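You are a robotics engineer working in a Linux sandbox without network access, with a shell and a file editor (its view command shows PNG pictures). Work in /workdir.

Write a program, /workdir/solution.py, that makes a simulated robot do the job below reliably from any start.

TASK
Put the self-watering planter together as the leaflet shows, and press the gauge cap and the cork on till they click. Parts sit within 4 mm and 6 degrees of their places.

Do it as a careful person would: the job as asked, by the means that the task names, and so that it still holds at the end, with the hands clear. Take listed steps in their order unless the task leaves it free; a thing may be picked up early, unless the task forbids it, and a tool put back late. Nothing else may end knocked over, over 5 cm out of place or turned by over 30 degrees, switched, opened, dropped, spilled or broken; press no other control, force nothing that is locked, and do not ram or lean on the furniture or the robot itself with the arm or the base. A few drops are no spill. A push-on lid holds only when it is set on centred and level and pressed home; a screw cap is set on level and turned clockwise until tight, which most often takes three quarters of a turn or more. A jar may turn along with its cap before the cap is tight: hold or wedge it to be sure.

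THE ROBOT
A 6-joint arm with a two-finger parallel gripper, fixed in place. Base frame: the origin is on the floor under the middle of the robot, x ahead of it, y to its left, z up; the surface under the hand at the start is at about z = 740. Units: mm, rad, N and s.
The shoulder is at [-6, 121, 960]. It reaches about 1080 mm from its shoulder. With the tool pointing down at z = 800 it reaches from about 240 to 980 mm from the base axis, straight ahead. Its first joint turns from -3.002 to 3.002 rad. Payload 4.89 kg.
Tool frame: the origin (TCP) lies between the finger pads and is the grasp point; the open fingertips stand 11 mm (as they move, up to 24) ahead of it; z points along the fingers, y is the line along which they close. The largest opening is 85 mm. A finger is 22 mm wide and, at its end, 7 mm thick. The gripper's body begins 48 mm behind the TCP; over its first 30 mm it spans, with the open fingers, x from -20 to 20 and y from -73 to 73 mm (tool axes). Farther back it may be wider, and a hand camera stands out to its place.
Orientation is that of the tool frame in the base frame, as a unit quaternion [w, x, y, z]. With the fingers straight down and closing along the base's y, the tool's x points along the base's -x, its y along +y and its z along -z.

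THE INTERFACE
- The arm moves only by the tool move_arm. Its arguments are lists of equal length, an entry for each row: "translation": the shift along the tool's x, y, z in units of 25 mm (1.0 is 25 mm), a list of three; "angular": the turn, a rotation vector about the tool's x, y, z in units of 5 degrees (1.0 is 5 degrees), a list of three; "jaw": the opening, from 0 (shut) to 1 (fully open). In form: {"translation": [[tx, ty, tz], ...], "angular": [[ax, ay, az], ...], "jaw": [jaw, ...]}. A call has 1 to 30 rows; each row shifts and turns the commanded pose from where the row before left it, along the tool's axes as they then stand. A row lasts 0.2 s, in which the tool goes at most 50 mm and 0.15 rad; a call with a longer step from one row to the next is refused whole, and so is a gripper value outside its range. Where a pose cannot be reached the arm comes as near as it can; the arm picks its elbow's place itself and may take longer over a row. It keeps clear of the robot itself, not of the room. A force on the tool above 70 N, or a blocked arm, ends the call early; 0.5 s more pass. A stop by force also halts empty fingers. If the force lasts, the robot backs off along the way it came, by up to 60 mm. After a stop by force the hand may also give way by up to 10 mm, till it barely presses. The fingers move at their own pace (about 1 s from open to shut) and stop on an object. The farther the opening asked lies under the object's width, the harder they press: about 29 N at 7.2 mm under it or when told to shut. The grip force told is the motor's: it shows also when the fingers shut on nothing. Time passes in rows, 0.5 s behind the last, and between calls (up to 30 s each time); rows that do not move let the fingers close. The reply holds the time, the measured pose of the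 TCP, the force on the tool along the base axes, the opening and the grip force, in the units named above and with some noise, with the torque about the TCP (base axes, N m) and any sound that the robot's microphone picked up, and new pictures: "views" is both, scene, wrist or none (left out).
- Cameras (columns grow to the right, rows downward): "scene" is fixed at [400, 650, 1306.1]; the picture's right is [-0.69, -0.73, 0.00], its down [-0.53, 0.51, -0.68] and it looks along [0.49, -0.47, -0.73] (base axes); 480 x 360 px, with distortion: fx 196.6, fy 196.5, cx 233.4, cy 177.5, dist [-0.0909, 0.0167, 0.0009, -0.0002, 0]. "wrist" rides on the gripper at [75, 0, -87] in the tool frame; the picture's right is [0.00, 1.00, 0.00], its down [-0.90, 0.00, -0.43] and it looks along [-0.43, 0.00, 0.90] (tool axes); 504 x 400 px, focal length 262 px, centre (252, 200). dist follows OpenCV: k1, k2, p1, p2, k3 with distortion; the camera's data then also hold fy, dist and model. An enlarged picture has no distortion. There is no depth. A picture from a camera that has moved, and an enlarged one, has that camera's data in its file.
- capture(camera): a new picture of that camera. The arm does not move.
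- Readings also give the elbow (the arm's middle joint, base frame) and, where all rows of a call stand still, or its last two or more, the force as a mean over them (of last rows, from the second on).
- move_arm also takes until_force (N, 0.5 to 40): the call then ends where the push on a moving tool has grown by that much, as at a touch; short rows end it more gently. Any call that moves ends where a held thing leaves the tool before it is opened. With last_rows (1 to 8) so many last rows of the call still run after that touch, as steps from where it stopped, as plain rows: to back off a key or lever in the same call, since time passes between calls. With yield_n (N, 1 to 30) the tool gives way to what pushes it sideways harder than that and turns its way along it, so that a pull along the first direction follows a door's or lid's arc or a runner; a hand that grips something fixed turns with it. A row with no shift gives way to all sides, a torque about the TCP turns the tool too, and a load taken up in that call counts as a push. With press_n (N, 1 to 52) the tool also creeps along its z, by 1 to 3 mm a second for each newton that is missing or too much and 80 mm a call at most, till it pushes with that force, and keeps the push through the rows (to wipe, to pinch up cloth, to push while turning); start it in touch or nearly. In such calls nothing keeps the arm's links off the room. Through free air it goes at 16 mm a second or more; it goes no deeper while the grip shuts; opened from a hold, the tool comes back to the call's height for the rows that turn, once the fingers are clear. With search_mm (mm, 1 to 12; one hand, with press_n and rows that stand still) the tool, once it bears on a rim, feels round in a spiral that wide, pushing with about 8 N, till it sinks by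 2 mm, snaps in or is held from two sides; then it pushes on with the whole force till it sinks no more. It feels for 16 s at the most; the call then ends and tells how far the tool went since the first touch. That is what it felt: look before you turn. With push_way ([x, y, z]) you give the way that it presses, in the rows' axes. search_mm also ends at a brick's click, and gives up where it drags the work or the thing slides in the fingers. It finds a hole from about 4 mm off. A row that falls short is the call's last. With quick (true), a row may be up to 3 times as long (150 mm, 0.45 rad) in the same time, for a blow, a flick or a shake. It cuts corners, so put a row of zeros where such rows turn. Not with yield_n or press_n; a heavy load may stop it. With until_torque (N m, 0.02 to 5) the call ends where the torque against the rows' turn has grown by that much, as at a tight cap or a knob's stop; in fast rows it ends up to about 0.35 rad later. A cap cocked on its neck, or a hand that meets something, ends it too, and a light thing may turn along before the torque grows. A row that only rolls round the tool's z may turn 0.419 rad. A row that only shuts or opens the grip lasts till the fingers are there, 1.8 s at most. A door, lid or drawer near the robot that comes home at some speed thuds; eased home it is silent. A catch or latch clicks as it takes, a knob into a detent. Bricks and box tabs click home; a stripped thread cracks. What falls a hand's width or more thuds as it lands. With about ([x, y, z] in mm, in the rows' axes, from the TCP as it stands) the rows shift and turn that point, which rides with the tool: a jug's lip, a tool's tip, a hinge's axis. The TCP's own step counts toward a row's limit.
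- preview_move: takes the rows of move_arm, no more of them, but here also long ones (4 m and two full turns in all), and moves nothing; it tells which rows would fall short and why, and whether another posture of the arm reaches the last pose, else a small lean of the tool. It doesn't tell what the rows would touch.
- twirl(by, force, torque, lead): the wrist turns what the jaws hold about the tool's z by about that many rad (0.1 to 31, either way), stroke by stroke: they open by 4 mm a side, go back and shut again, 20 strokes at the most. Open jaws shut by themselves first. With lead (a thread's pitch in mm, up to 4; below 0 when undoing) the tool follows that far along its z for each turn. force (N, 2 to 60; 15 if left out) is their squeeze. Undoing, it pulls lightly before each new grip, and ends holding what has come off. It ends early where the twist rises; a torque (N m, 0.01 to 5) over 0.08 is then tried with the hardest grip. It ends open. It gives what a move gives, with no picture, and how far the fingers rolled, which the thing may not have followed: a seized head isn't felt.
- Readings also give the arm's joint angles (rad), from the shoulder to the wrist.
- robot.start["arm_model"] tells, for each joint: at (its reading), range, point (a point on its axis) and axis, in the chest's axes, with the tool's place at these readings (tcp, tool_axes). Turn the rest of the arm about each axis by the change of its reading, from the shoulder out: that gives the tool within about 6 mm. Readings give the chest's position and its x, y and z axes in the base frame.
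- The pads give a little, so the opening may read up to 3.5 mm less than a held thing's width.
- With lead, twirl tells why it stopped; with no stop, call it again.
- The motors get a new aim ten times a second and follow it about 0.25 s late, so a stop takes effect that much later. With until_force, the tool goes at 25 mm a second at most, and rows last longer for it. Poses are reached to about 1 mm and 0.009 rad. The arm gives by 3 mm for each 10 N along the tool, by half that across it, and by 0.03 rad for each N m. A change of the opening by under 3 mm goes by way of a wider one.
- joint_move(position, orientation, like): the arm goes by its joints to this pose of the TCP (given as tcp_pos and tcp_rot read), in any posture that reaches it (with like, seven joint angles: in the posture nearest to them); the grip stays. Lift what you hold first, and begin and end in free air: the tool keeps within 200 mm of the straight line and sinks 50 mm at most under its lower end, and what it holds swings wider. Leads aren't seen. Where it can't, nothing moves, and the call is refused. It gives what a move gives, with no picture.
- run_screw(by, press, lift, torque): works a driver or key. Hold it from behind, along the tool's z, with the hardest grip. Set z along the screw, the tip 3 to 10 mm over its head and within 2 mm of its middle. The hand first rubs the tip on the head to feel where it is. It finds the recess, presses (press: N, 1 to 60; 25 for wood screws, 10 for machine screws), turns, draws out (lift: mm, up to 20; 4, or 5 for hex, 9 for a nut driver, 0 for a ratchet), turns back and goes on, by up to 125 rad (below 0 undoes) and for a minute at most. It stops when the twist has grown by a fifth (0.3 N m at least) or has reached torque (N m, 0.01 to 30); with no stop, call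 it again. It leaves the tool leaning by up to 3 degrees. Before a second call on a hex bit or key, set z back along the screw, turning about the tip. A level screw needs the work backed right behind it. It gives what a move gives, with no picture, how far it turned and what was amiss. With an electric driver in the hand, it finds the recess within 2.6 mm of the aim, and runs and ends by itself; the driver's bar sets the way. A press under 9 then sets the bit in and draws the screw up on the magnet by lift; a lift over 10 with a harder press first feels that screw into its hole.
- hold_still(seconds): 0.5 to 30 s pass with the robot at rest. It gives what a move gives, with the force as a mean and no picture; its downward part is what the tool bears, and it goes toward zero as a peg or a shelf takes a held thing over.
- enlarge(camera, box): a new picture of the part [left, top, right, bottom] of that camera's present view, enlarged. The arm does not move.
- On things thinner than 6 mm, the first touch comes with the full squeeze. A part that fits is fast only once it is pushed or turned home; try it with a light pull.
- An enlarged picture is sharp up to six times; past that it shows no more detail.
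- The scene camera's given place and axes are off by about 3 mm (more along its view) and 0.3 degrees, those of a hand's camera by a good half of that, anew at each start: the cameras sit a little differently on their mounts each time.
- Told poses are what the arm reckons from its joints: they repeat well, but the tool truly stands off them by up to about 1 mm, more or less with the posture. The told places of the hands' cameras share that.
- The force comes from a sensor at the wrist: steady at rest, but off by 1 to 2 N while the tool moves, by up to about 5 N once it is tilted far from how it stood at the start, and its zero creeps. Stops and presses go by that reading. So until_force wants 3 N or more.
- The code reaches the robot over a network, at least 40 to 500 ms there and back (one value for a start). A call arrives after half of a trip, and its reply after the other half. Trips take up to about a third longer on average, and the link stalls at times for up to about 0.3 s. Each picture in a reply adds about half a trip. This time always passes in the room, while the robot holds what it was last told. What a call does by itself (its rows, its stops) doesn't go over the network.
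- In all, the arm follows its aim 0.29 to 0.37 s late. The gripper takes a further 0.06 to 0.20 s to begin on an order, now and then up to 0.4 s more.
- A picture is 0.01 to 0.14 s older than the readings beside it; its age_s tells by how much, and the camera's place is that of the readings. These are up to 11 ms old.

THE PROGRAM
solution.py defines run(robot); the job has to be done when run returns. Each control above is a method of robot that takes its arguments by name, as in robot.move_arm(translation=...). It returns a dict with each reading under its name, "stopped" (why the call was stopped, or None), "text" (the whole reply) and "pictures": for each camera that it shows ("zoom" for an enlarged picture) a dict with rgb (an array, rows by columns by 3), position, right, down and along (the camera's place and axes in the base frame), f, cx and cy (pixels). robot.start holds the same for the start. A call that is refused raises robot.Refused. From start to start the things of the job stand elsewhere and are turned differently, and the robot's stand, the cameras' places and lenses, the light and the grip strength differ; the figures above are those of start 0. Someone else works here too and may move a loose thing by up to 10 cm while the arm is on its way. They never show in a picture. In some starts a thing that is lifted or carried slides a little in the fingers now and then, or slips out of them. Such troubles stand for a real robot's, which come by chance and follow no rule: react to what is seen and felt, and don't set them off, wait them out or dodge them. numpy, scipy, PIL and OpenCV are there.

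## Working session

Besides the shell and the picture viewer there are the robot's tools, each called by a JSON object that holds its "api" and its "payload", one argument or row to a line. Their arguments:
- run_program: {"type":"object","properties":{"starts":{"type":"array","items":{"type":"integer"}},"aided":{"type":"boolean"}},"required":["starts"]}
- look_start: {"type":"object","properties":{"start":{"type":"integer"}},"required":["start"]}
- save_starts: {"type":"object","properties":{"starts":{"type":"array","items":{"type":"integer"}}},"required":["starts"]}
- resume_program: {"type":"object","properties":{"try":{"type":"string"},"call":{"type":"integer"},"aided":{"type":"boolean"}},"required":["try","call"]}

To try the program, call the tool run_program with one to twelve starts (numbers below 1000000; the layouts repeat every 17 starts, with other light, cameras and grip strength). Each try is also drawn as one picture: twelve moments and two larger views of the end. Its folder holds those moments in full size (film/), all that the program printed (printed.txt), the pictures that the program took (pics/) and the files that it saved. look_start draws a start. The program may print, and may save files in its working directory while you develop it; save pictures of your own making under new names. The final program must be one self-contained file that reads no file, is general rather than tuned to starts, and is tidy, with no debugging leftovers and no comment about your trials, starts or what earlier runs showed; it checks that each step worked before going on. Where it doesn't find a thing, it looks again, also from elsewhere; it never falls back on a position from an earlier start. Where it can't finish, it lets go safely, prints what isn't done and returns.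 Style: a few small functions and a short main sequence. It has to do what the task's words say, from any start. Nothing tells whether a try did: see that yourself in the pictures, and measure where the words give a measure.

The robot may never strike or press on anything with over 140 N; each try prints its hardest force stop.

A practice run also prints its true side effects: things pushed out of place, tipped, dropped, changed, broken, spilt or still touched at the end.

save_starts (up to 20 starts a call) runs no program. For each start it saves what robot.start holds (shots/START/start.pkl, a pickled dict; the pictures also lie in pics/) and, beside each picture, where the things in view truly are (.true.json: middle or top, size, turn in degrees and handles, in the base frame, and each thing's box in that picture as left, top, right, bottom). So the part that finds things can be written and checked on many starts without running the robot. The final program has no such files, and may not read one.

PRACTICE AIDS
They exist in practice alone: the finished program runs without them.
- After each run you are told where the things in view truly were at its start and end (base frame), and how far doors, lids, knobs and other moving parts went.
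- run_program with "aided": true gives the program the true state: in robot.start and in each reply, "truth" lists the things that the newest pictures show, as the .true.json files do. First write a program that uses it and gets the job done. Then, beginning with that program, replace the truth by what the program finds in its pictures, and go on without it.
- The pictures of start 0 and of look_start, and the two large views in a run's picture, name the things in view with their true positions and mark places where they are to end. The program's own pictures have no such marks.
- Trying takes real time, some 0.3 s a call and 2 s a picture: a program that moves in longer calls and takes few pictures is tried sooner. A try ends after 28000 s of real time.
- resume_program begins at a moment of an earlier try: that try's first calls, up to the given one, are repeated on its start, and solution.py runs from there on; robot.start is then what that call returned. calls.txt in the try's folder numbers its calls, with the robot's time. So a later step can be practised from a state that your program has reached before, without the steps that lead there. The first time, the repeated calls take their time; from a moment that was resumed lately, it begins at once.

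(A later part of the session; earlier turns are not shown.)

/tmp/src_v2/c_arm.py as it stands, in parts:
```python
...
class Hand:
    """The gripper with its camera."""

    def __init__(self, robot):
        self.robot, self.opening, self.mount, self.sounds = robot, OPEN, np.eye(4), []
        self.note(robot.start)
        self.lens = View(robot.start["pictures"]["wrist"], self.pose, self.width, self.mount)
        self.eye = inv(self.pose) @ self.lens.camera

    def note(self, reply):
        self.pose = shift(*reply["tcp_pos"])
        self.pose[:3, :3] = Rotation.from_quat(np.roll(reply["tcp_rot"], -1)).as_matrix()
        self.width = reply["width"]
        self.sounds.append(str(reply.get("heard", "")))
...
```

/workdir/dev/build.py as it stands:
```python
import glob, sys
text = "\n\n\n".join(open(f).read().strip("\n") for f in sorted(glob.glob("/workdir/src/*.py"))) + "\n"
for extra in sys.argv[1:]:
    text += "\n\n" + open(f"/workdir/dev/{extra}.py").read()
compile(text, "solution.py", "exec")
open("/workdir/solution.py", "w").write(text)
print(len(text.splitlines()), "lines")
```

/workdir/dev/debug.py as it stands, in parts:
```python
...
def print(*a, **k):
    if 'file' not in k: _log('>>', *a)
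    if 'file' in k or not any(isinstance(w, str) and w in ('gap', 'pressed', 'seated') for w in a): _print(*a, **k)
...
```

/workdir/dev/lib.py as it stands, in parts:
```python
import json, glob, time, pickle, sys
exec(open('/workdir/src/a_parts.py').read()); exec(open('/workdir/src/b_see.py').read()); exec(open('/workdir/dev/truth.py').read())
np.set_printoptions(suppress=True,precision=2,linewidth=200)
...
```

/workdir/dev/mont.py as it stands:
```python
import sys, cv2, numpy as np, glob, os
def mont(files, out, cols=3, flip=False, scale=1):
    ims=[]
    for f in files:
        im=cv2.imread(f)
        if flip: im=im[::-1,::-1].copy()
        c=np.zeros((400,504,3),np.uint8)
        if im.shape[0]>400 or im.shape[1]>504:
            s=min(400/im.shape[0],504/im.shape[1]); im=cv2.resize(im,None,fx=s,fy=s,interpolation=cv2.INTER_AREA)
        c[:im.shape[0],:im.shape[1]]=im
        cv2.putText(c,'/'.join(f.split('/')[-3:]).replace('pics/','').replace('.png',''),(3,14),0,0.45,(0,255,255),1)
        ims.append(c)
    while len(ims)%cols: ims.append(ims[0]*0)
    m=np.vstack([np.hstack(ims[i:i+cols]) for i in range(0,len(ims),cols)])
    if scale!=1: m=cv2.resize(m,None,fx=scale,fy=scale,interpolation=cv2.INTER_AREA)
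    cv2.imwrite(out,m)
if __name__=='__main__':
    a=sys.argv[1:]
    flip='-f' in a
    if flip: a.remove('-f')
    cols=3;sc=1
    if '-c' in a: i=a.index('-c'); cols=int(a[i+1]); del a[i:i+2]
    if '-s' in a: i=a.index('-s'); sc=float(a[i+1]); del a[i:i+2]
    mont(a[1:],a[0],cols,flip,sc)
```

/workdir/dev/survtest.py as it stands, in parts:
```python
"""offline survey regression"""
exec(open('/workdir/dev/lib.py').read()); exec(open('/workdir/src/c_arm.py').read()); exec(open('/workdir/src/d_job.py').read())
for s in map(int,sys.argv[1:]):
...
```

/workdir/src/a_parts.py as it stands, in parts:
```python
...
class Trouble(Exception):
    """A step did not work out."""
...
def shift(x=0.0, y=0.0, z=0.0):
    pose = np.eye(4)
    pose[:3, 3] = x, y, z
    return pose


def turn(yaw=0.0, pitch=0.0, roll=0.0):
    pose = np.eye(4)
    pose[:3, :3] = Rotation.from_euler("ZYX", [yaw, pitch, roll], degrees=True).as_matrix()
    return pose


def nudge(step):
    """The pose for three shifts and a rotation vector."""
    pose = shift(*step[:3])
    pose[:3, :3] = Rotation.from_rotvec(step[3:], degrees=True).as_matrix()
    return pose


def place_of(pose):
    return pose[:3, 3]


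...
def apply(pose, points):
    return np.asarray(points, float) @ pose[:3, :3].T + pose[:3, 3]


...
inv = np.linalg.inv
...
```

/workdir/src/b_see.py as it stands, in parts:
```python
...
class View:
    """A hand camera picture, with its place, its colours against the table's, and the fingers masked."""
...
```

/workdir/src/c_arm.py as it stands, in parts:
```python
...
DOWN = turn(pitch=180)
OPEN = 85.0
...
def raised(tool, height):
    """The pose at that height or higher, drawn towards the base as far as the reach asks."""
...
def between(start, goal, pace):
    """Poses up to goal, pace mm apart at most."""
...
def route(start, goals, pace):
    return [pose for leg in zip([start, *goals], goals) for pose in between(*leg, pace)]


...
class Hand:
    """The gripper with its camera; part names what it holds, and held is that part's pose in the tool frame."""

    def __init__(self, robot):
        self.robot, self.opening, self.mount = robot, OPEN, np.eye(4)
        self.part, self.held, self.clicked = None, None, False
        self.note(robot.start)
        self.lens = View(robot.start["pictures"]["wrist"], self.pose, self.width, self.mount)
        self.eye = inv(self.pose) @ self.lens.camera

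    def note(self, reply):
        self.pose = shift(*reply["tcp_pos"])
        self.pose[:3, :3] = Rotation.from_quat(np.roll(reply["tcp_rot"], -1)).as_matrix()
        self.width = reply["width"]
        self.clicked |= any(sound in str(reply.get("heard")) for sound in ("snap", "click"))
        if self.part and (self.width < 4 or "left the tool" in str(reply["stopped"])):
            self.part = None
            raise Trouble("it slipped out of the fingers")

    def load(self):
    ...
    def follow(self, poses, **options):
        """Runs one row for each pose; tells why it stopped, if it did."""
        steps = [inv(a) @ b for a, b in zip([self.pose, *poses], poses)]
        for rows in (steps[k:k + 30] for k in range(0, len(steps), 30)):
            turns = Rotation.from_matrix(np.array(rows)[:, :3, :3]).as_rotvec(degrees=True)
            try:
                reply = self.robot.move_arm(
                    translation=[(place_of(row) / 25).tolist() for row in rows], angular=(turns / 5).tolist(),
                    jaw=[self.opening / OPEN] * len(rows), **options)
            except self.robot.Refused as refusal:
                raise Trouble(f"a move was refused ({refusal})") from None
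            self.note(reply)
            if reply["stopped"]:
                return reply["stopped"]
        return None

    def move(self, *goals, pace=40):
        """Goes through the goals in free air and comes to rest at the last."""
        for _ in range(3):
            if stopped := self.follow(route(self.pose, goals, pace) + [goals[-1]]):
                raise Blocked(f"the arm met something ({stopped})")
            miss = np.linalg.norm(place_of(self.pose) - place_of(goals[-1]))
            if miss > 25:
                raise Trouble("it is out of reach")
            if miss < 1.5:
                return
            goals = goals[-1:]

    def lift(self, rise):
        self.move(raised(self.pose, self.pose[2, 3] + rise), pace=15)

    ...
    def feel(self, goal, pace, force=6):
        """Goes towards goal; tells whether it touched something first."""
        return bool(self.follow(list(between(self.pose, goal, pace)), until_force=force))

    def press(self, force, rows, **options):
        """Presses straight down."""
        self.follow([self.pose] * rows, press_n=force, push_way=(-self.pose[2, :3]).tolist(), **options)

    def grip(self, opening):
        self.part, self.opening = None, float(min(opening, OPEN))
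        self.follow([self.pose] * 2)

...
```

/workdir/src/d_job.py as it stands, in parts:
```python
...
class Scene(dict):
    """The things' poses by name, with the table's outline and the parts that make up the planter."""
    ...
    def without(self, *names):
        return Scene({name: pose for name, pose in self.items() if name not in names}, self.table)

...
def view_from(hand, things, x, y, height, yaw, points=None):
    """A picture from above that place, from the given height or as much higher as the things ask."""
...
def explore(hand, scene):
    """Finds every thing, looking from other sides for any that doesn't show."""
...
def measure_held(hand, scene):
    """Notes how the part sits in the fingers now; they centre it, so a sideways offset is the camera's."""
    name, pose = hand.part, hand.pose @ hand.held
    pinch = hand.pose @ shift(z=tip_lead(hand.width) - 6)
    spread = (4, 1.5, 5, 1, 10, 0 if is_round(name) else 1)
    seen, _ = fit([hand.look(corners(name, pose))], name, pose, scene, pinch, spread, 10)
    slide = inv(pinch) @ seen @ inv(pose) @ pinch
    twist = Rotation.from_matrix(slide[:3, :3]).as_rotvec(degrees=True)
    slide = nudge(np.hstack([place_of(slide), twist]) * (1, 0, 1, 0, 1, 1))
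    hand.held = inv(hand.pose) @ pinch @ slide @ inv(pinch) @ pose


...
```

```bash
cd /workdir && for r in runs/024_start*; do echo $r; grep "mount" $r/log.txt | cut -c1-150; grep "calibrate trough" $r/log.txt | cut -d' ' -f6- | cut -c1-120; grep measure_held $r/log.txt | sed -E 's/.*measure_held (\w+).* d \[([^]]*)\].*dz (.*)/\1 [\2] \3/' | tr '\n' ';' | sed 's/  */ /g'; echo; done; grep -B12 "cap gap" runs/024_start30/log.txt | cut -c1-190
```

```text
runs/024_start19
[16 60s] mount [-1.51  2.   -0.93] [0. 0. 0.] trough [670.33 150.59 740.  ] -89.95726487028996
a=0.76 at [671.6 152.  737.9] yaw -90.0 d [ 3.3 -0.3 -2.1] [0. 0. 0.] err [1.64 1.95] dz -2.1
a=0.83 at [669.1 152.3 738.5] yaw -90.0 d [ 0.7  0.1 -1.5] [0. 0. 0.] err [-0.94  2.34] dz -1.5
a=0.81 at [668.9 149.  738.6] yaw -89.8 d [ 0.5 -3.3 -1.4] [0.  0.  0.2] err [-1.12 -0.99] dz -1.4
wick [-0.3 0. 0.9] 0.9;cover [-0.4 -0.1 -0.6] 0.2;green [-1.2 0. 0.1] -0.2;orange [-0.3 0.1 0.7] -0.3;blue [-0.9 -0.1 1.3] -0.2;tube [-0.6 0. 0.4] 0.2;float [ 0. -0.2 0.4] 0.7;cap [-0.4 -0.1 -0.5] 0.3;cork [-1.3 -0.1 0. ] 0.5;
runs/024_start24
[17 57s] mount [-1.79  2.43 -0.94] [0. 0. 0.] trough [670.12 200.1  740.  ] -90.02893594173614
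a=0.78 at [671.9 202.  737.9] yaw -90.0 d [ 3.9 -0.1 -2.1] [0. 0. 0.] err [1.86 1.96] dz -2.1
a=0.81 at [668.4 201.9 738.3] yaw -90.0 d [ 0.5 -0.2 -1.7] [0. 0. 0.] err [-1.56  1.87] dz -1.7
a=0.74 at [668.3 198.3 738.2] yaw -90.0 d [ 0.3 -3.8 -1.8] [0.  0.  0.1] err [-1.73 -1.74] dz -1.8
wick [ 0.9 -1.2 1.8] -0.1;cover [-0.5 -0.9 -0.4] -1.2;green [-0.7 -0.9 1. ] -0.0;orange [ 0.6 -1. 0.5] -0.0;blue [ 0.2 -1. 0.4] -0.2;tube [-0.4 -1. 0.1] 0.2;float [-0.6 -1.1 0.2] -0.7;cap [ 0.6 -0.6 -0. ] 0.5;cork [ 0.1 -1.1 2.8] 0.2;
runs/024_start26
[18 55s] mount [ 0.88  0.02 -0.79] [0. 0. 0.] trough [769.69 251.09 740.  ] -90.03763384154117
a=0.81 at [768.9 250.8 738.8] yaw -90.0 d [-1.   1.1 -1.2] [ 0.   0.  -0.1] err [-1.15  0.84] dz -1.2
a=0.80 at [770.  250.1 739.6] yaw -90.0 d [ 0.2  0.3 -0.4] [ 0.   0.  -0.1] err [0.04 0.09] dz -0.4
a=0.82 at [770.5 251.4 739.4] yaw -90.0 d [ 0.6  1.7 -0.6] [0. 0. 0.] err [0.5  1.44] dz -0.6
wick [ 0.3 -0. 0.7] 1.2;cover [ 0. 0.3 -0.1] 0.5;cover [-0.7 0.4 6.4] 0.4;green [0.2 0.3 3.1] 2.0;orange [ 0.4 0.1 -0.4] 0.6;blue [ 0.5 0.2 -0.5] -0.2;tube [-1.4 0.2 -0.7] 0.1;float [ 0.3 0.3 -0.9] 0.5;cap [-1.7 0.3 0.8] -0.4;cap [-0.5 0.1 -0.7] 1.1;cork [-1.5 0.2 -0.8] 0.4;
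runs/024_start29
[18 59s] mount [ 2.08  0.19 -0.97] [0. 0. 0.] trough [770.67 300.16 740.  ] -90.12493022152265
a=0.77 at [768.6 299.9 738.8] yaw 89.9 d [-2.4  2.3 -1.2] [ 0.   0.  -0.1] err [-1.39 -0.13] dz -1.2
a=0.80 at [770.9 298.1 739.1] yaw 90.0 d [-0.1  0.6 -0.9] [ 0.  0. -0.] err [ 0.86 -1.89] dz -0.9
a=0.80 at [772.8 300.4 739.2] yaw 90.0 d [ 1.8  2.9 -0.8] [ 0.  0. -0.] err [2.81 0.42] dz -0.8
wick [ 0.3 1.5 -0.2] 1.2;cover [ 0.3 1.2 -0.1] 0.9;green [-0.9 1.1 1.1] -0.1;orange [ 0.4 1. -0.6] -0.1;blue [ 0.5 0.7 -1.1] 1.3;tube [ 0.4 1.2 -0. ] -0.0;float [ 0.3 1.1 -0. ] -0.3;cap [ 1.1 1.2 -1.3] 0.3;cork [1. 0.8 0.7] -0.0;
runs/024_start30
[18 59s] mount [-2.97 -0.01 -0.22] [0. 0. 0.] trough [719.22 250.37 740.  ] -90.00253765771207
a=0.77 at [722.1 250.2 739.4] yaw -90.0 d [ 2.6 -3.3 -0.6] [0. 0. 0.] err [2.05 0.24] dz -0.6
a=0.80 at [719.4 253.5 740. ] yaw -90.0 d [-0.  -0.1 -0. ] [ 0.  0. -0.] err [-0.57  3.5 ] dz -0.0
a=0.77 at [716.3 250.4 740. ] yaw -89.9 d [-3.2 -3.2  0. ] [0.  0.  0.1] err [-3.72  0.36] dz 0.0
wick [ 0. -1.3 0. ] 0.8;cover [ 0.1 -1.5 -0.6] -0.0;green [ 0.2 -1. -0.2] 0.3;orange [-0.8 -1.5 -0.6] 0.7;blue [-0.2 -1.3 5.5] 0.4;tube [-0. -1. -0.5] 0.2;float [-0.2 -0.9 0.3] 0.2;cap [ 0.5 -0.8 -1. ] 1.0;cork [-0.2 -1. 0.8] -0.3;
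runs/024_start31
[19 61s] mount [-0.42 -0.36 -3.48] [0. 0. 0.] trough [819.77 200.71 740.  ] -89.90508582278916
a=0.79 at [820.1 198.9 737.4] yaw -89.9 d [-0.5 -2.4 -2.6] [0. 0. 0.] err [ 0.13 -1.11] dz -2.6
a=0.82 at [821.7 201.2 736.7] yaw -89.9 d [ 1.1 -0.1 -3.3] [ 0.  0. -0.] err [1.67 1.19] dz -3.3
a=0.79 at [819.3 202.5 737. ] yaw -89.9 d [-1.2  1.2 -3. ] [0. 0. 0.] err [-0.67  2.47] dz -3.0
wick [0.2 0.2 0.5] 1.4;cover [-0.1 0.2 0.2] -0.2;green [ 0.1 -0.2 -0.1] -0.2;orange [-0.4 -0.1 0.4] -0.7;blue [-0.9 0.4 0.6] -0.6;tube [ 0.3 -0.2 0.3] 0.5;float [-0.2 -0.2 -0.3] -0.6;cap [ 0.6 -0.1 0.3] -0.3;cork [ 0.3 -0.2 0.6] -0.1;
[158 384s]       mv 5  [789.7, 462.1, 832.8] F [0.0, 0.1, -0.1] w 30.7   
[159 388s]    truth cap [790.0, 461.0, 815.0] -> [720.0, 120.0, 998.0] 125.0 0 [973.0, 1024.0]
[159 388s]       mv 14  [719.6, 121.2, 1015.2] F [-0.1, 0.4, 0.1] w 30.7   
[160 388s] fit033 track cover a=0.74 at [720.2 249.7 809. ] yaw -90.2 d [ 0.1  0.4 -0. ] [ 0.  0. -0.] err [0.18 0.73] dz -0.0
[161 391s]    truth cap [720.0, 120.0, 998.0] -> [721.0, 121.0, 909.0] 125.0 0 [883.0, 934.0]
[161 391s]       mv 5  [720.4, 121.7, 926.0] F [0.2, 0.4, -0.1] w 30.7   
[162 391s] fit034 measure_held cap a=0.69 at [721.1 121.4 884.1] yaw 59.9 d [ 0.5 -0.8 -1. ] [-0.2 -0.2 -0. ] err [0.16 0.21] dz 1.0
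[163 394s]    truth cap [721.0, 121.0, 909.0] -> [720.0, 121.0, 882.0] 125.0 1 [856.0, 907.0]
[163 394s]       mv 4  [719.9, 122.0, 898.9] F [-0.4, 0.1, 0.6] w 30.7   
[164 397s]    truth cap [720.0, 121.0, 882.0] -> [720.0, 121.0, 872.0] 124.0 1 [846.0, 898.0]
[164 397s]       mv 10 {'until_force': 6} [719.8, 121.8, 889.3] F [0.2, 0.4, 1.5] w 30.7  stopped in row 9: the force on the tool changed by as much as was asked; the commanded pos 
[165 400s]       mv 10 {'press_n': 25} [720.0, 121.9, 875.1] F [-3.3, 0.5, 16.3] w 30.3 snap  
[165 400s] >> cap gap [  0.2  -0.4 -11.8] snap
```

```bash
cd /workdir && for r in runs/024_start19 runs/024_start26; do grep -B9 -A8 "wick gap" $r/log.txt | cut -c1-175; done; grep -h "press_n" runs/024*/log.txt | cut -c1-130; python3 dev/mont.py -c 3 -s 1 /tmp/m.png runs/024_start{19,26,29}/f*is_seated_wick.jpg runs/024_start{19,26,29}/f*is_seated_cork.jpg
```

```text
[28 88s] fit006 measure_held wick a=0.73 at [670.5 191.  843.3] yaw -89.8 d [-0.3  0.   0.9] [ 0.2 -0.4  0.1] err [0.39 0.91] dz 0.9
[29 91s]    truth wick [670.0, 190.0, 862.0] -> [670.0, 190.0, 838.0] 90.0 0 [819.0, 857.0]
[29 91s]       mv 4  [670.2, 176.2, 873.3] F [0.6, -0.1, -3.5] w 30.0   
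[30 98s]    truth wick [670.0, 190.0, 838.0] -> [670.0, 188.0, 788.0] 90.0 1 [768.0, 807.0]
[30 98s]       mv 30 {'until_force': 6} [670.0, 174.2, 822.9] F [0.2, 0.0, -3.1] w 30.0   
[31 102s]    truth wick [670.0, 188.0, 788.0] -> [670.0, 188.0, 768.0] 90.0 2 [747.0, 789.0]
[31 102s]       mv 16 {'until_force': 6} [670.5, 174.6, 803.5] F [0.3, 0.1, -2.4] w 30.0  stopped in row 15: the force on the tool changed by as much as was asked; the command
[32 104s]       mv 5 {'until_force': 9} [670.3, 174.7, 803.4] F [0.7, 2.7, -1.7] w 30.0  stopped in row 5: the force on the tool changed by as much as was asked; the commanded
[33 106s]       mv 5 {'until_force': 12} [670.4, 174.8, 803.2] F [0.0, 0.3, -2.7] w 30.0  stopped in row 5: the force on the tool changed by as much as was asked; the commande
[33 106s] >> wick gap [ 0.  -0.9  2.3] 
[34 108s]       mv 2  [669.9, 173.9, 803.4] F [0.1, 0.0, 0.1] w 37.6   
[35 110s]       mv 9  [669.7, 173.9, 908.9] F [0.3, 0.1, -0.3] w 37.6   
[36 113s]       mv 6  [670.6, 190.9, 873.4] F [-0.3, -0.1, 0.5] w 85.2   
[38 118s]       mv 15  [670.9, 190.9, 874.5] F [0.0, -0.2, 0.4] w 85.2   
[39 118s] fit007 is_seated wick a=0.72 at [671.3 188.7 749.2] yaw -89.8 d [ 0.5 -1.2  2.2] [-1.8 -1.1  0. ] err [0.98 0.25] dz -0.1
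[39 118s] >> wick seated
[40 124s]       mv 18  [398.5, 208.0, 844.1] F [-0.1, -0.1, 0.1] w 40.8   
[41 124s] fit008 track cover a=0.73 at [406.4 208.8 740. ] yaw 7.7 d [ 1.7 -0.6  0. ] [ 0.   0.  -0.1] err [0.4  0.81] dz 0.0
[29 74s] fit006 measure_held wick a=0.79 at [770.3 290.2 844.1] yaw 90.3 d [ 0.3 -0.   0.7] [ 0.2  0.6 -0.1] err [-0.77  2.34] dz 1.2
[30 76s]    truth wick [771.0, 288.0, 862.0] -> [770.0, 289.0, 837.0] -90.0 0 [819.0, 856.0]
[30 76s]       mv 4  [770.2, 278.9, 872.3] F [0.6, 0.0, -3.3] w 29.9   
[31 83s]    truth wick [770.0, 289.0, 837.0] -> [771.0, 288.0, 785.0] -90.0 0 [767.0, 804.0]
[31 83s]       mv 30 {'until_force': 6} [770.3, 277.5, 820.1] F [-0.3, -0.2, -2.8] w 29.9   
[32 86s]    truth wick [771.0, 288.0, 785.0] -> [770.0, 288.0, 768.0] -90.0 2 [747.0, 789.0]
[32 86s]       mv 16 {'until_force': 6} [770.1, 278.2, 803.2] F [-0.3, 2.2, -1.7] w 29.9  stopped in row 13: the force on the tool changed by as much as was asked; the command
[33 87s]       mv 5 {'until_force': 9} [770.1, 278.0, 803.2] F [-0.3, 1.3, -2.2] w 29.9  stopped in row 5: the force on the tool changed by as much as was asked; the commanded
[34 89s]       mv 5 {'until_force': 12} [769.8, 278.2, 802.9] F [-0.6, 2.3, -1.1] w 29.9  stopped in row 5: the force on the tool changed by as much as was asked; the commande
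[34 89s] >> wick gap [ 0.1 -0.4  2.9] 
[35 90s]       mv 2  [770.2, 277.0, 801.7] F [0.5, 0.2, -0.1] w 36.3   
[36 93s]       mv 9  [769.7, 277.6, 908.5] F [-0.3, 0.4, -0.7] w 36.3   
[37 95s]       mv 5  [769.9, 290.8, 873.8] F [-1.0, 0.5, -0.8] w 85.1   
[39 99s]       mv 16  [770.2, 290.8, 874.3] F [-0.2, 0.5, 0.0] w 85.1   
[40 99s] fit007 is_seated wick a=0.71 at [770.8 289.2 750. ] yaw -90.2 d [ 0.5 -0.8  3. ] [-1.9 -1.3 -0.3] err [0.39 1.77] dz 0.6
[40 99s] >> wick seated
[41 105s]       mv 21  [514.6, 268.1, 843.7] F [0.3, 0.6, 0.2] w 40.7   
[42 105s] fit008 track cover a=0.78 at [509.4 270.8 740. ] yaw 146.2 d [ 0.8 -0.1  0. ] [ 0.  0. -0.] err [-0.64 -0.25] dz 0.0
[166 425s]       mv 10 {'press_n': 25} [670.3, 22.4, 884.7] F [-5.0, 1.4, 25.4] w 30.0 snap  
[188 477s]       mv 10 {'press_n': 25} [669.6, 64.6, 868.7] F [-4.1, 3.6, 23.0] w 31.6 snap  
[169 392s]       mv 10 {'press_n': 25} [669.7, 72.5, 888.6] F [-5.6, -0.1, 24.3] w 30.4 snap  
[190 433s]       mv 10 {'press_n': 25} [669.6, 117.3, 872.6] F [-8.0, 2.6, 25.4] w 30.8 snap  
[221 480s]       mv 10 {'press_n': 25} [769.3, 123.6, 886.6] F [-5.9, 0.5, 23.4] w 30.4 snap  
[241 521s]       mv 10 {'press_n': 25} [769.5, 168.4, 869.0] F [-7.0, 1.9, 25.6] w 31.7 snap  
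[165 377s]       mv 10 {'press_n': 25} [770.4, 168.6, 889.4] F [-4.8, 0.2, 24.1] w 30.4 snap  
[185 418s]       mv 10 {'press_n': 25} [770.3, 219.2, 870.1] F [-4.6, -1.2, 25.1] w 31.2 snap  
[165 400s]       mv 10 {'press_n': 25} [720.0, 121.9, 875.1] F [-3.3, 0.5, 16.3] w 30.3 snap  
[185 444s]       mv 10 {'press_n': 25} [719.8, 165.1, 868.3] F [-6.3, 1.1, 25.5] w 31.4 snap  
[175 403s]       mv 10 {'press_n': 25} [820.8, 72.5, 887.0] F [-3.2, -1.6, 23.7] w 30.8 snap  
[195 444s]       mv 10 {'press_n': 25} [820.1, 117.4, 869.6] F [-6.7, 0.0, 24.5] w 31.2 snap  
```

View /tmp/m.png

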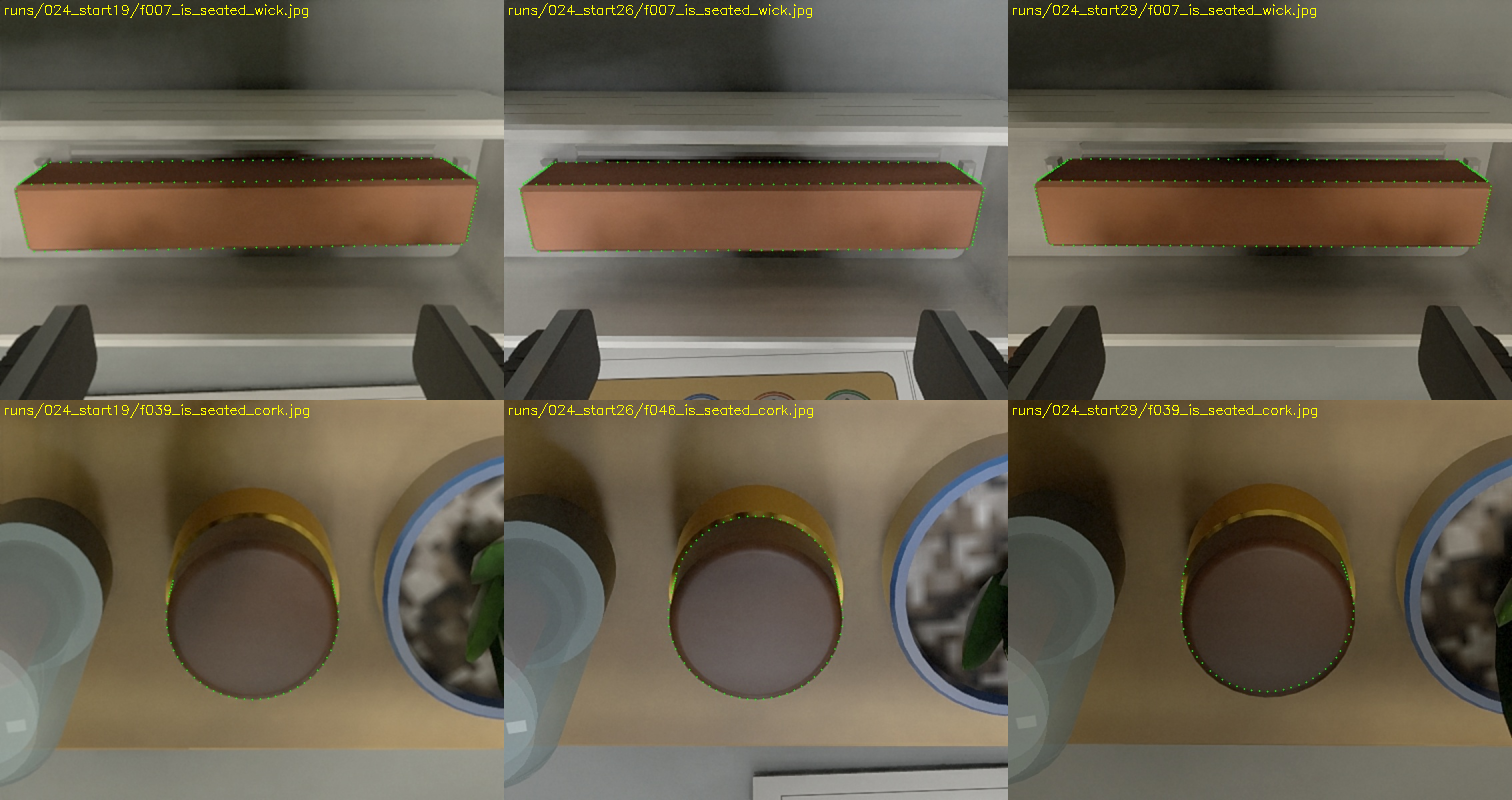

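```bash
cd /workdir && cat > dev/probe.py <<'E'
def run(robot):
    np.set_printoptions(suppress=True, precision=2)
    hand = Hand(robot)
    out = open('probe.txt', 'w')
    rng = np.random.default_rng(1)
    def go(start, poses, **kw):
        steps = [inv(a) @ b for a, b in zip([start, *poses], poses)]
        turns = Rotation.from_matrix(np.array(steps)[:, :3, :3]).as_rotvec(degrees=True)
        r = robot.move_arm(translation=[(place_of(s) / 25).tolist() for s in steps], angular=(turns / 5).tolist(), jaw=[1] * len(steps), **kw)
        hand.note(r); return r
    def err(goal):
        return np.r_[place_of(hand.pose) - place_of(goal), Rotation.from_matrix((hand.pose @ inv(goal))[:3, :3]).as_rotvec(degrees=True)]
    aim = hand.pose
    for mode in ('aim', 'measured'):
        for k in range(8):
            base = shift(*rng.uniform((450, 0, 1020), (700, 400, 1060))) @ turn(rng.uniform(-20, 90)) @ DOWN
            for what, goal, pace, kw in (('far', base, 40, {}), ('near', shift(z=-25) @ base, 10, {}), ('feel', shift(z=-70) @ base, 1.7, dict(until_force=6)), ('still', shift(z=-70) @ base, 5, {})):
                start = aim if mode == 'aim' else hand.pose
                r = go(start, list(between(start, goal, pace)) + [goal] * (what != 'feel'), **kw); aim = goal
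                print(mode, what, err(goal), r['stopped'] or '', file=out, flush=True)
    print(r['text'], file=out, flush=True)
E
python3 dev/build.py probe
```

```text
1168 lines
```

{"api": "run_program", "payload": {
  "starts": [19],
  "aided": true
}}

```text
start 19: the program ran to its end; ended at 203 s after 64 calls; force stops 0; side effects: none; picture: runs/025_start19/film.png
truly, at the start (base frame, mm): clay wick middle [803.0, 567.0, 758.0], turned -24.0 degrees; bamboo cover middle [406.0, 208.0, 758.0], turned 8.0 degrees; green potted succulent middle [565.0, 11.0, 795.0], turned 129.0 degrees; orange potted succulent middle [643.0, -129.0, 782.0], turned -16.0 degrees; blue potted succulent middle [442.0, 24.0, 789.0], turned -96.0 degrees; gauge tube middle [539.0, -188.0, 788.0], turned 42.0 degrees; red float middle [771.0, -143.0, 803.0], turned -88.0 degrees; gauge cap middle [566.0, 332.0, 765.0], turned -83.0 degrees; filler cork middle [679.0, 351.0, 755.0], turned 163.0 degrees; ceramic trough middle [670.0, 150.0, 777.0], turned -90.0 degrees; gauge holder middle [771.0, -111.0, 758.0], turned -88.0 degrees; planter leaflet middle [899.0, 235.0, 873.0], turned -88.0 degrees
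truly, at the end (base frame, mm): clay wick middle [803.0, 567.0, 758.0], turned -24.0 degrees; bamboo cover middle [406.0, 208.0, 758.0], turned 8.0 degrees; green potted succulent middle [565.0, 11.0, 795.0], turned 129.0 degrees; orange potted succulent middle [643.0, -129.0, 782.0], turned -16.0 degrees; blue potted succulent middle [442.0, 24.0, 789.0], turned -96.0 degrees; gauge tube middle [539.0, -188.0, 788.0], turned 42.0 degrees; red float middle [771.0, -143.0, 803.0], turned -88.0 degrees; gauge cap middle [566.0, 332.0, 765.0], turned -83.0 degrees; filler cork middle [679.0, 351.0, 755.0], turned 163.0 degrees; ceramic trough middle [670.0, 150.0, 777.0], turned -90.0 degrees; gauge holder middle [771.0, -111.0, 758.0], turned -88.0 degrees
```

```bash
cd /workdir && cut -c1-400 runs/025_start19/probe.txt | sed 's/  */ /g'
```

```text
aim far [-0.46 -0.09 -0.27 0.08 -0.08 -0.03] 
aim near [ 0.64 0.21 -0.17 0.08 -0.08 -0.03] 
aim feel [ 0.54 -0.29 -1.27 0.08 -0.08 -0.03] 
aim still [ 0.54 -0.29 -1.17 0.08 -0.08 -0.03] 
aim far [-0.36 -0.33 -1.31 0.02 -0.11 -0.05] 
aim near [ 0.14 -0.03 -0.01 -0.09 -0.14 -0.05] 
aim feel [ 0.54 0.07 -1.21 -0.09 -0.14 0.06] 
aim still [ 0.44 0.07 -1.21 -0.09 -0.14 -0.05] 
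aim far [ 0.2 -0.72 -1.74 0.15 -0.07 0.07] 
aim near [ 0. -0.22 -1.34 0.15 -0.07 -0.04] 
aim feel [ 0. -0.32 -2.74 0.15 -0.07 -0.04] 
aim still [ 0. -0.32 -2.54 0.15 -0.07 -0.04] 
aim far [-0.23 0.03 -2.43 0.19 0.17 0.13] 
aim near [-0.23 -0.17 -2.03 0.19 0.17 0.13] 
aim feel [-0.03 0.23 -2.83 0.19 0.17 0.13] 
aim still [-0.13 0.13 -2.83 0.19 0.17 0.13] 
aim far [-0.21 0.45 -3.14 -0.11 -0.12 0.09] 
aim near [-0.31 -0.25 -2.84 -0.22 -0.13 0.21] 
aim feel [-0.21 -0.15 -3.74 -0.22 -0.13 0.21] 
aim still [-0.21 -0.15 -3.74 -0.22 -0.13 0.21] 
aim far [ 0.21 -0.56 -4.11 -0.08 0.24 -0.15] 
aim near [ 0.01 -0.16 -2.91 -0.08 0.24 -0.31] 
aim feel [ 0.11 -0.36 -5.21 -0.08 0.24 -0.31] 
aim still [ 0.11 -0.26 -5.01 -0.08 0.24 -0.31] 
aim far [-0.11 0.18 -4.25 -0.11 -0.01 0.1 ] 
aim near [-0.31 0.08 -4.05 -0.11 -0.01 0.1 ] 
aim feel [ 0.09 -0.22 -4.75 -0.11 -0.01 0.1 ] 
aim still [ 0.19 -0.22 -4.75 -0.11 -0.01 0.1 ] 
aim far [-0.16 0.23 -5.34 -0.01 -0.11 -0.2 ] 
aim near [-0.06 -0.07 -4.84 0. 0. -0.2 ] 
aim feel [-0.06 0.33 -5.84 0. 0. -0.2 ] 
aim still [-0.06 0.43 -5.74 0. 0. -0.2 ] 
measured far [ 0.73 0.03 -0.32 0.07 -0.09 0.34] 
measured near [-0.47 -0.17 0.28 0.07 -0.09 -0.31] 
measured feel [-0.47 -0.47 -1.62 -0.01 -0.16 0.18] 
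measured still [ 0.03 0.43 0.98 -0.01 -0.16 -0.31] 
measured far [ 0.3 -0.44 0.63 -0.09 0.24 0.04] 
measured near [ 0.5 -0.64 0.73 -0.09 0.24 0.04] 
measured feel [ 0.4 -0.74 -0.87 0.46 -0.05 0.04] 
measured still [ 0. 1.06 0.13 -0.25 -0.2 0.04] 
measured far [-0.43 -0.15 -0.12 0.01 -0.11 0.11] 
measured near [ 0.07 -0.35 -0.72 -0.11 -0.12 0.11] 
measured feel [ 0.17 -0.15 1.68 -0.11 -0.12 0.11] 
measured still [ 0.47 -0.15 -0.32 0.2 0.36 0.11] 
measured far [-1.77 -0.2 0.76 -0.26 -0.02 -0.26] 
measured near [ 0.03 0.3 -0.34 0.22 -0.14 -0.16] 
measured feel [ 0.23 0. -1.64 -0.22 0.14 0.25] 
measured still [ 0.23 0. 0.26 0.22 -0.14 0.25] 
measured far [ 0.22 0.95 0.27 0.13 0.22 -0.41] 
measured near [ 0.32 -0.05 0.27 -0.22 -0.28 0.16] 
measured feel [ 0.12 -0.15 -0.33 0.07 0.32 0.16] 
measured still [ 0.02 -0.15 -0.13 -0.22 -0.28 -0.41] 
measured far [ 0.7 0.15 0.35 0.11 -0.01 0.25] 
measured near [-0.7 -0.05 0.25 0. 0. -0.11] 
measured feel [ 0.1 -0.15 -1.35 0.01 0.11 -0.11] 
measured still [ 0.2 0.05 0.05 0.01 0.11 -0.11] 
measured far [-0.41 -0.11 0.24 -0.14 0.08 0.03] 
measured near [ 0.09 1.29 0.84 0.28 -0.16 -0. ] 
measured feel [ 0.19 0.69 -0.86 -0.14 0.08 0.03] 
measured still [-0.41 -0.11 0.34 -0.14 0.08 0.03] 
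measured far [-0.61 0.06 -0.53 -0.19 -0.37 0.14] 
measured near [-0.31 0.06 -0.73 -0.06 0.1 0.14] 
measured feel [ 0.79 -0.24 0.97 -0.01 0.26 -0.37] 
measured still [-0.51 -0.04 0.07 0.57 -0.07 0.14] 
clock: 202.8
tcp_pos: [518.0, 2.8, 975.9]
tcp_rot: [0.003, -0.495, 0.869, 0.004]
wrist_force: [0.1, -0.2, 0.3]
torque: [0.04, 0.04, -0.01]
width: 85.2
grip_force: 0.1
joint angles: [-0.295, -0.04, 0.0, 2.051, 2.009, 1.562, -1.33]
elbow: [46.0, 12.1, 1384.9]
joints allow a turn about the tool's z of: [4.363, -1.745]
chest position: [-0.1, -0.0, 960.0]
chest axes: [[1.0, 0.0, 0.0], [0.0, 1.0, 0.0], [0.0, 0.0, 1.0]]
```

```bash
cd /workdir
python3 - <<'E'
def sub(f,a,b):
    s=open(f).read(); assert s.count(a)==1,(f,a,s.count(a)); open(f,'w').write(s.replace(a,b))
f='/workdir/src/c_arm.py'
sub(f,'''        self.note(robot.start)
        self.lens''','''        self.note(robot.start)
        self.aim = self.pose
        self.lens''')
sub(f,'''        self.clicked |= any(sound in str(reply.get("heard")) for sound in ("snap", "click"))
        if self.part and (self.width < 4 or "left the tool" in str(reply["stopped"])):
            self.part = None
            raise Trouble("it slipped out of the fingers")
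''','''        self.clicked |= any(sound in str(reply.get("heard")) for sound in ("snap", "click"))
''')
sub(f,'''        steps = [inv(a) @ b for a, b in zip([self.pose, *poses], poses)]
        for rows in (steps[k:k + 30] for k in range(0, len(steps), 30)):
            turns''','''        for batch in (poses[k:k + 30] for k in range(0, len(poses), 30)):
            rows = [inv(a) @ b for a, b in zip([self.aim, *batch], batch)]
            turns''')
sub(f,'''            self.note(reply)
            if reply["stopped"]:
''','''            self.note(reply)
            error = step_of(inv(batch[-1]) @ self.pose)
            lost = reply["stopped"] or "press_n" in options or np.abs(error).max() > 2.5
            self.aim = self.pose if lost else batch[-1] @ nudge(error / 4)
            if self.part and (self.width < 4 or "left the tool" in str(reply["stopped"])):
                self.part = None
                raise Trouble("it slipped out of the fingers")
            if reply["stopped"]:
''')
sub(f,'''    """The gripper with its camera; part names what it holds, and held is that part's pose in the tool frame."""''','''    """The gripper with its camera.

    pose is where it was measured and aim where it is commanded to be; part names what it holds,
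    and held is that part's pose in the tool frame.
    """''')
sub(f,'self.follow([self.pose] * rows,','self.follow([self.aim] * rows,')
sub(f,'self.follow([self.pose] * 2)','self.follow([self.aim] * 2)')
sub(f,'route(self.pose, goals, pace)','route(self.aim, goals, pace)')
sub(f,'list(between(self.pose, goal, pace))','list(between(self.aim, goal, pace))')
sub(f,'raised(self.pose, self.pose[2, 3] + rise)','raised(self.aim, self.aim[2, 3] + rise)')
sub('/workdir/src/a_parts.py','''def place_of(pose):''','''def step_of(pose):
    return np.hstack([pose[:3, 3], Rotation.from_matrix(pose[:3, :3]).as_rotvec(degrees=True)])


def place_of(pose):''')
sub('/workdir/src/d_job.py','''    slide = inv(pinch) @ seen @ inv(pose) @ pinch
    twist = Rotation.from_matrix(slide[:3, :3]).as_rotvec(degrees=True)
    slide = nudge(np.hstack([place_of(slide), twist]) * (1, 0, 1, 0, 1, 1))
''','''    slide = nudge(step_of(inv(pinch) @ seen @ inv(pose) @ pinch) * (1, 0, 1, 0, 1, 1))
''')
sub(f,'''            turns = Rotation.from_matrix(np.array(rows)[:, :3, :3]).as_rotvec(degrees=True)
            try:
                reply = self.robot.move_arm(
                    translation=[(place_of(row) / 25).tolist() for row in rows], angular=(turns / 5).tolist(),
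                    jaw=[self.opening / OPEN] * len(rows), **options)
''','''            try:
                reply = self.robot.move_arm(translation=(rows[:, :3] / 25).tolist(), angular=(rows[:, 3:] / 5).tolist(),
                                            jaw=[self.opening / OPEN] * len(rows), **options)
''')
sub(f,'rows = [inv(a) @ b for a, b in zip([self.aim, *batch], batch)]','rows = np.array([step_of(inv(a) @ b) for a, b in zip([self.aim, *batch], batch)])')
E
cat > dev/probe.py <<'E'
import pickle
def run(robot):
    hand, scene = Hand(robot), Scene()
    explore(hand, scene)
    pose, others = scene["trough"], scene.without("trough")
    data = []
    init = View.__init__
    def vi(s, *a): init(s, *a); s.args = a
    View.__init__ = vi
    for yaw, height in product((-90, 0, 90), (1100, 980, 880)):
        x, y, _ = apply(shift(*place_of(pose)) @ turn(yaw), (-35 if height > 900 else 0, 0, 0))
        view = view_from(hand, scene, x, y, height, yaw)
        data.append((yaw, height, view.args))
    pickle.dump(dict(data=data, pose=pose, others=dict(others)), open('calib.pkl', 'wb'))
E
python3 dev/build.py probe; sed -n '/def follow/,/def move/p' src/c_arm.py
```

```text
1169 lines
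    def follow(self, poses, **options):
        """Runs one row for each pose; tells why it stopped, if it did."""
        for batch in (poses[k:k + 30] for k in range(0, len(poses), 30)):
            rows = np.array([step_of(inv(a) @ b) for a, b in zip([self.aim, *batch], batch)])
            try:
                reply = self.robot.move_arm(translation=(rows[:, :3] / 25).tolist(), angular=(rows[:, 3:] / 5).tolist(),
                                            jaw=[self.opening / OPEN] * len(rows), **options)
            except self.robot.Refused as refusal:
                raise Trouble(f"a move was refused ({refusal})") from None
            self.note(reply)
            error = step_of(inv(batch[-1]) @ self.pose)
            lost = reply["stopped"] or "press_n" in options or np.abs(error).max() > 2.5
            self.aim = self.pose if lost else batch[-1] @ nudge(error / 4)
            if self.part and (self.width < 4 or "left the tool" in str(reply["stopped"])):
                self.part = None
                raise Trouble("it slipped out of the fingers")
            if reply["stopped"]:
                return reply["stopped"]
        return None

    def move(self, *goals, pace=40):
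```

{"api": "run_program", "payload": {
  "starts": [24,26,29,30,31],
  "aided": true
}}

```text
start 24: the program ran to its end; ended at 74 s after 27 calls; force stops 0; side effects: none; picture: runs/026_start24/film.png
truly, at the start (base frame, mm): clay wick middle [796.0, 602.0, 758.0], turned 35.0 degrees; bamboo cover middle [432.0, 92.0, 758.0], turned 25.0 degrees; green potted succulent middle [654.0, -78.0, 795.0], turned 89.0 degrees; orange potted succulent middle [862.0, -108.0, 782.0], turned 178.0 degrees; blue potted succulent middle [489.0, -207.0, 789.0], turned 67.0 degrees; gauge tube middle [497.0, -104.0, 788.0], turned 118.0 degrees; red float middle [785.0, -50.0, 803.0], turned -88.0 degrees; gauge cap middle [384.0, 424.0, 765.0], turned -26.0 degrees; filler cork middle [523.0, 267.0, 755.0], turned -31.0 degrees; ceramic trough middle [670.0, 200.0, 777.0], turned -90.0 degrees
truly, at the end (base frame, mm): clay wick middle [796.0, 602.0, 758.0], turned 35.0 degrees; bamboo cover middle [432.0, 92.0, 758.0], turned 25.0 degrees; blue potted succulent middle [489.0, -207.0, 789.0], turned 67.0 degrees; gauge tube middle [497.0, -104.0, 788.0], turned 118.0 degrees; gauge cap middle [384.0, 424.0, 765.0], turned -26.0 degrees; filler cork middle [523.0, 267.0, 755.0], turned -31.0 degrees; ceramic trough middle [670.0, 200.0, 777.0], turned -90.0 degrees; planter leaflet middle [939.0, 205.0, 873.0], turned -91.0 degrees; gauge holder middle [784.0, -18.0, 758.0], turned -88.0 degrees

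start 26: the program ran to its end; ended at 68 s after 27 calls; force stops 0; side effects: none; picture: runs/026_start26/film.png
truly, at the start (base frame, mm): clay wick middle [719.0, 647.0, 758.0], turned -87.0 degrees; bamboo cover middle [510.0, 271.0, 758.0], turned 146.0 degrees; green potted succulent middle [895.0, -89.0, 795.0], turned 35.0 degrees; orange potted succulent middle [538.0, -13.0, 782.0], turned 38.0 degrees; blue potted succulent middle [765.0, -133.0, 789.0], turned 52.0 degrees; gauge tube middle [869.0, 106.0, 788.0], turned -38.0 degrees; red float middle [777.0, -25.0, 803.0], turned -99.0 degrees; gauge cap middle [587.0, 435.0, 765.0], turned 62.0 degrees; filler cork middle [814.0, 448.0, 755.0], turned 104.0 degrees
truly, at the end (base frame, mm): clay wick middle [719.0, 647.0, 758.0], turned -87.0 degrees; bamboo cover middle [510.0, 271.0, 758.0], turned 146.0 degrees; green potted succulent middle [895.0, -89.0, 795.0], turned 35.0 degrees; orange potted succulent middle [538.0, -13.0, 782.0], turned 38.0 degrees; blue potted succulent middle [765.0, -133.0, 789.0], turned 52.0 degrees; gauge tube middle [869.0, 106.0, 788.0], turned -38.0 degrees; red float middle [777.0, -25.0, 803.0], turned -99.0 degrees; gauge cap middle [587.0, 435.0, 765.0], turned 62.0 degrees; filler cork middle [814.0, 448.0, 755.0], turned 104.0 degrees; ceramic trough middle [770.0, 250.0, 777.0], turned -90.0 degrees; planter leaflet middle [960.0, 379.0, 873.0], turned -88.0 degrees; gauge holder middle [783.0, 6.0, 758.0], turned -99.0 degrees

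start 29: the program ran to its end; ended at 76 s after 27 calls; force stops 0; side effects: none; picture: runs/026_start29/film.png
truly, at the start (base frame, mm): clay wick middle [634.0, 560.0, 758.0], turned -88.0 degrees; bamboo cover middle [494.0, 276.0, 758.0], turned -85.0 degrees; green potted succulent middle [625.0, 54.0, 795.0], turned 85.0 degrees; orange potted succulent middle [871.0, 175.0, 782.0], turned -78.0 degrees; blue potted succulent middle [766.0, 62.0, 789.0], turned -121.0 degrees; gauge tube middle [739.0, -84.0, 788.0], turned 35.0 degrees; red float middle [908.0, 17.0, 803.0], turned -84.0 degrees; gauge cap middle [858.0, 519.0, 765.0], turned -33.0 degrees; filler cork middle [546.0, 611.0, 755.0], turned 55.0 degrees
truly, at the end (base frame, mm): clay wick middle [634.0, 560.0, 758.0], turned -88.0 degrees; bamboo cover middle [494.0, 276.0, 758.0], turned -85.0 degrees; green potted succulent middle [625.0, 54.0, 795.0], turned 85.0 degrees; orange potted succulent middle [871.0, 175.0, 782.0], turned -78.0 degrees; blue potted succulent middle [766.0, 62.0, 789.0], turned -121.0 degrees; gauge tube middle [739.0, -84.0, 788.0], turned 35.0 degrees; gauge cap middle [858.0, 519.0, 765.0], turned -33.0 degrees; filler cork middle [546.0, 611.0, 755.0], turned 55.0 degrees; ceramic trough middle [770.0, 300.0, 777.0], turned -90.0 degrees; planter leaflet middle [1033.0, 415.0, 873.0], turned -88.0 degrees

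start 30: the program ran to its end; ended at 78 s after 27 calls; force stops 0; side effects: none; picture: runs/026_start30/film.png
truly, at the start (base frame, mm): clay wick middle [614.0, 526.0, 758.0], turned 91.0 degrees; bamboo cover middle [478.0, 186.0, 758.0], turned -119.0 degrees; green potted succulent middle [667.0, -13.0, 795.0], turned -77.0 degrees; orange potted succulent middle [915.0, 63.0, 782.0], turned -152.0 degrees; blue potted succulent middle [570.0, -166.0, 789.0], turned 81.0 degrees; gauge tube middle [821.0, 316.0, 788.0], turned 53.0 degrees; red float middle [795.0, -23.0, 803.0], turned -93.0 degrees; gauge cap middle [790.0, 462.0, 765.0], turned 65.0 degrees; filler cork middle [810.0, 542.0, 755.0], turned -112.0 degrees; ceramic trough middle [720.0, 250.0, 777.0], turned -90.0 degrees
truly, at the end (base frame, mm): clay wick middle [614.0, 526.0, 758.0], turned 91.0 degrees; bamboo cover middle [478.0, 186.0, 758.0], turned -119.0 degrees; green potted succulent middle [667.0, -13.0, 795.0], turned -77.0 degrees; orange potted succulent middle [915.0, 63.0, 782.0], turned -152.0 degrees; blue potted succulent middle [570.0, -166.0, 789.0], turned 81.0 degrees; gauge tube middle [821.0, 316.0, 788.0], turned 53.0 degrees; red float middle [795.0, -23.0, 803.0], turned -93.0 degrees; gauge cap middle [790.0, 462.0, 765.0], turned 65.0 degrees; filler cork middle [810.0, 542.0, 755.0], turned -112.0 degrees; ceramic trough middle [720.0, 250.0, 777.0], turned -90.0 degrees; planter leaflet middle [969.0, 363.0, 873.0], turned -93.0 degrees; gauge holder middle [797.0, 9.0, 758.0], turned -93.0 degrees

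start 31: the program ran to its end; ended at 75 s after 27 calls; force stops 0; side effects: none; picture: runs/026_start31/film.png
truly, at the start (base frame, mm): clay wick middle [611.0, 627.0, 758.0], turned 6.0 degrees; bamboo cover middle [630.0, 195.0, 758.0], turned -73.0 degrees; green potted succulent middle [782.0, -40.0, 795.0], turned 122.0 degrees; orange potted succulent middle [547.0, -48.0, 782.0], turned 28.0 degrees; blue potted succulent middle [723.0, -136.0, 789.0], turned -24.0 degrees; gauge tube middle [916.0, 1.0, 788.0], turned 166.0 degrees; red float middle [1005.0, 4.0, 803.0], turned -85.0 degrees; gauge cap middle [695.0, 524.0, 765.0], turned 74.0 degrees; filler cork middle [689.0, 458.0, 755.0], turned 104.0 degrees; ceramic trough middle [820.0, 200.0, 777.0], turned -90.0 degrees
truly, at the end (base frame, mm): clay wick middle [611.0, 627.0, 758.0], turned 6.0 degrees; bamboo cover middle [630.0, 195.0, 758.0], turned -73.0 degrees; green potted succulent middle [782.0, -40.0, 795.0], turned 122.0 degrees; orange potted succulent middle [547.0, -48.0, 782.0], turned 28.0 degrees; blue potted succulent middle [723.0, -136.0, 789.0], turned -24.0 degrees; gauge tube middle [916.0, 1.0, 788.0], turned 166.0 degrees; gauge cap middle [695.0, 524.0, 765.0], turned 74.0 degrees; filler cork middle [689.0, 458.0, 755.0], turned 104.0 degrees; ceramic trough middle [820.0, 200.0, 777.0], turned -90.0 degrees; gauge holder middle [1003.0, 36.0, 758.0], turned -85.0 degrees; planter leaflet middle [1070.0, 361.0, 873.0], turned -97.0 degrees
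```

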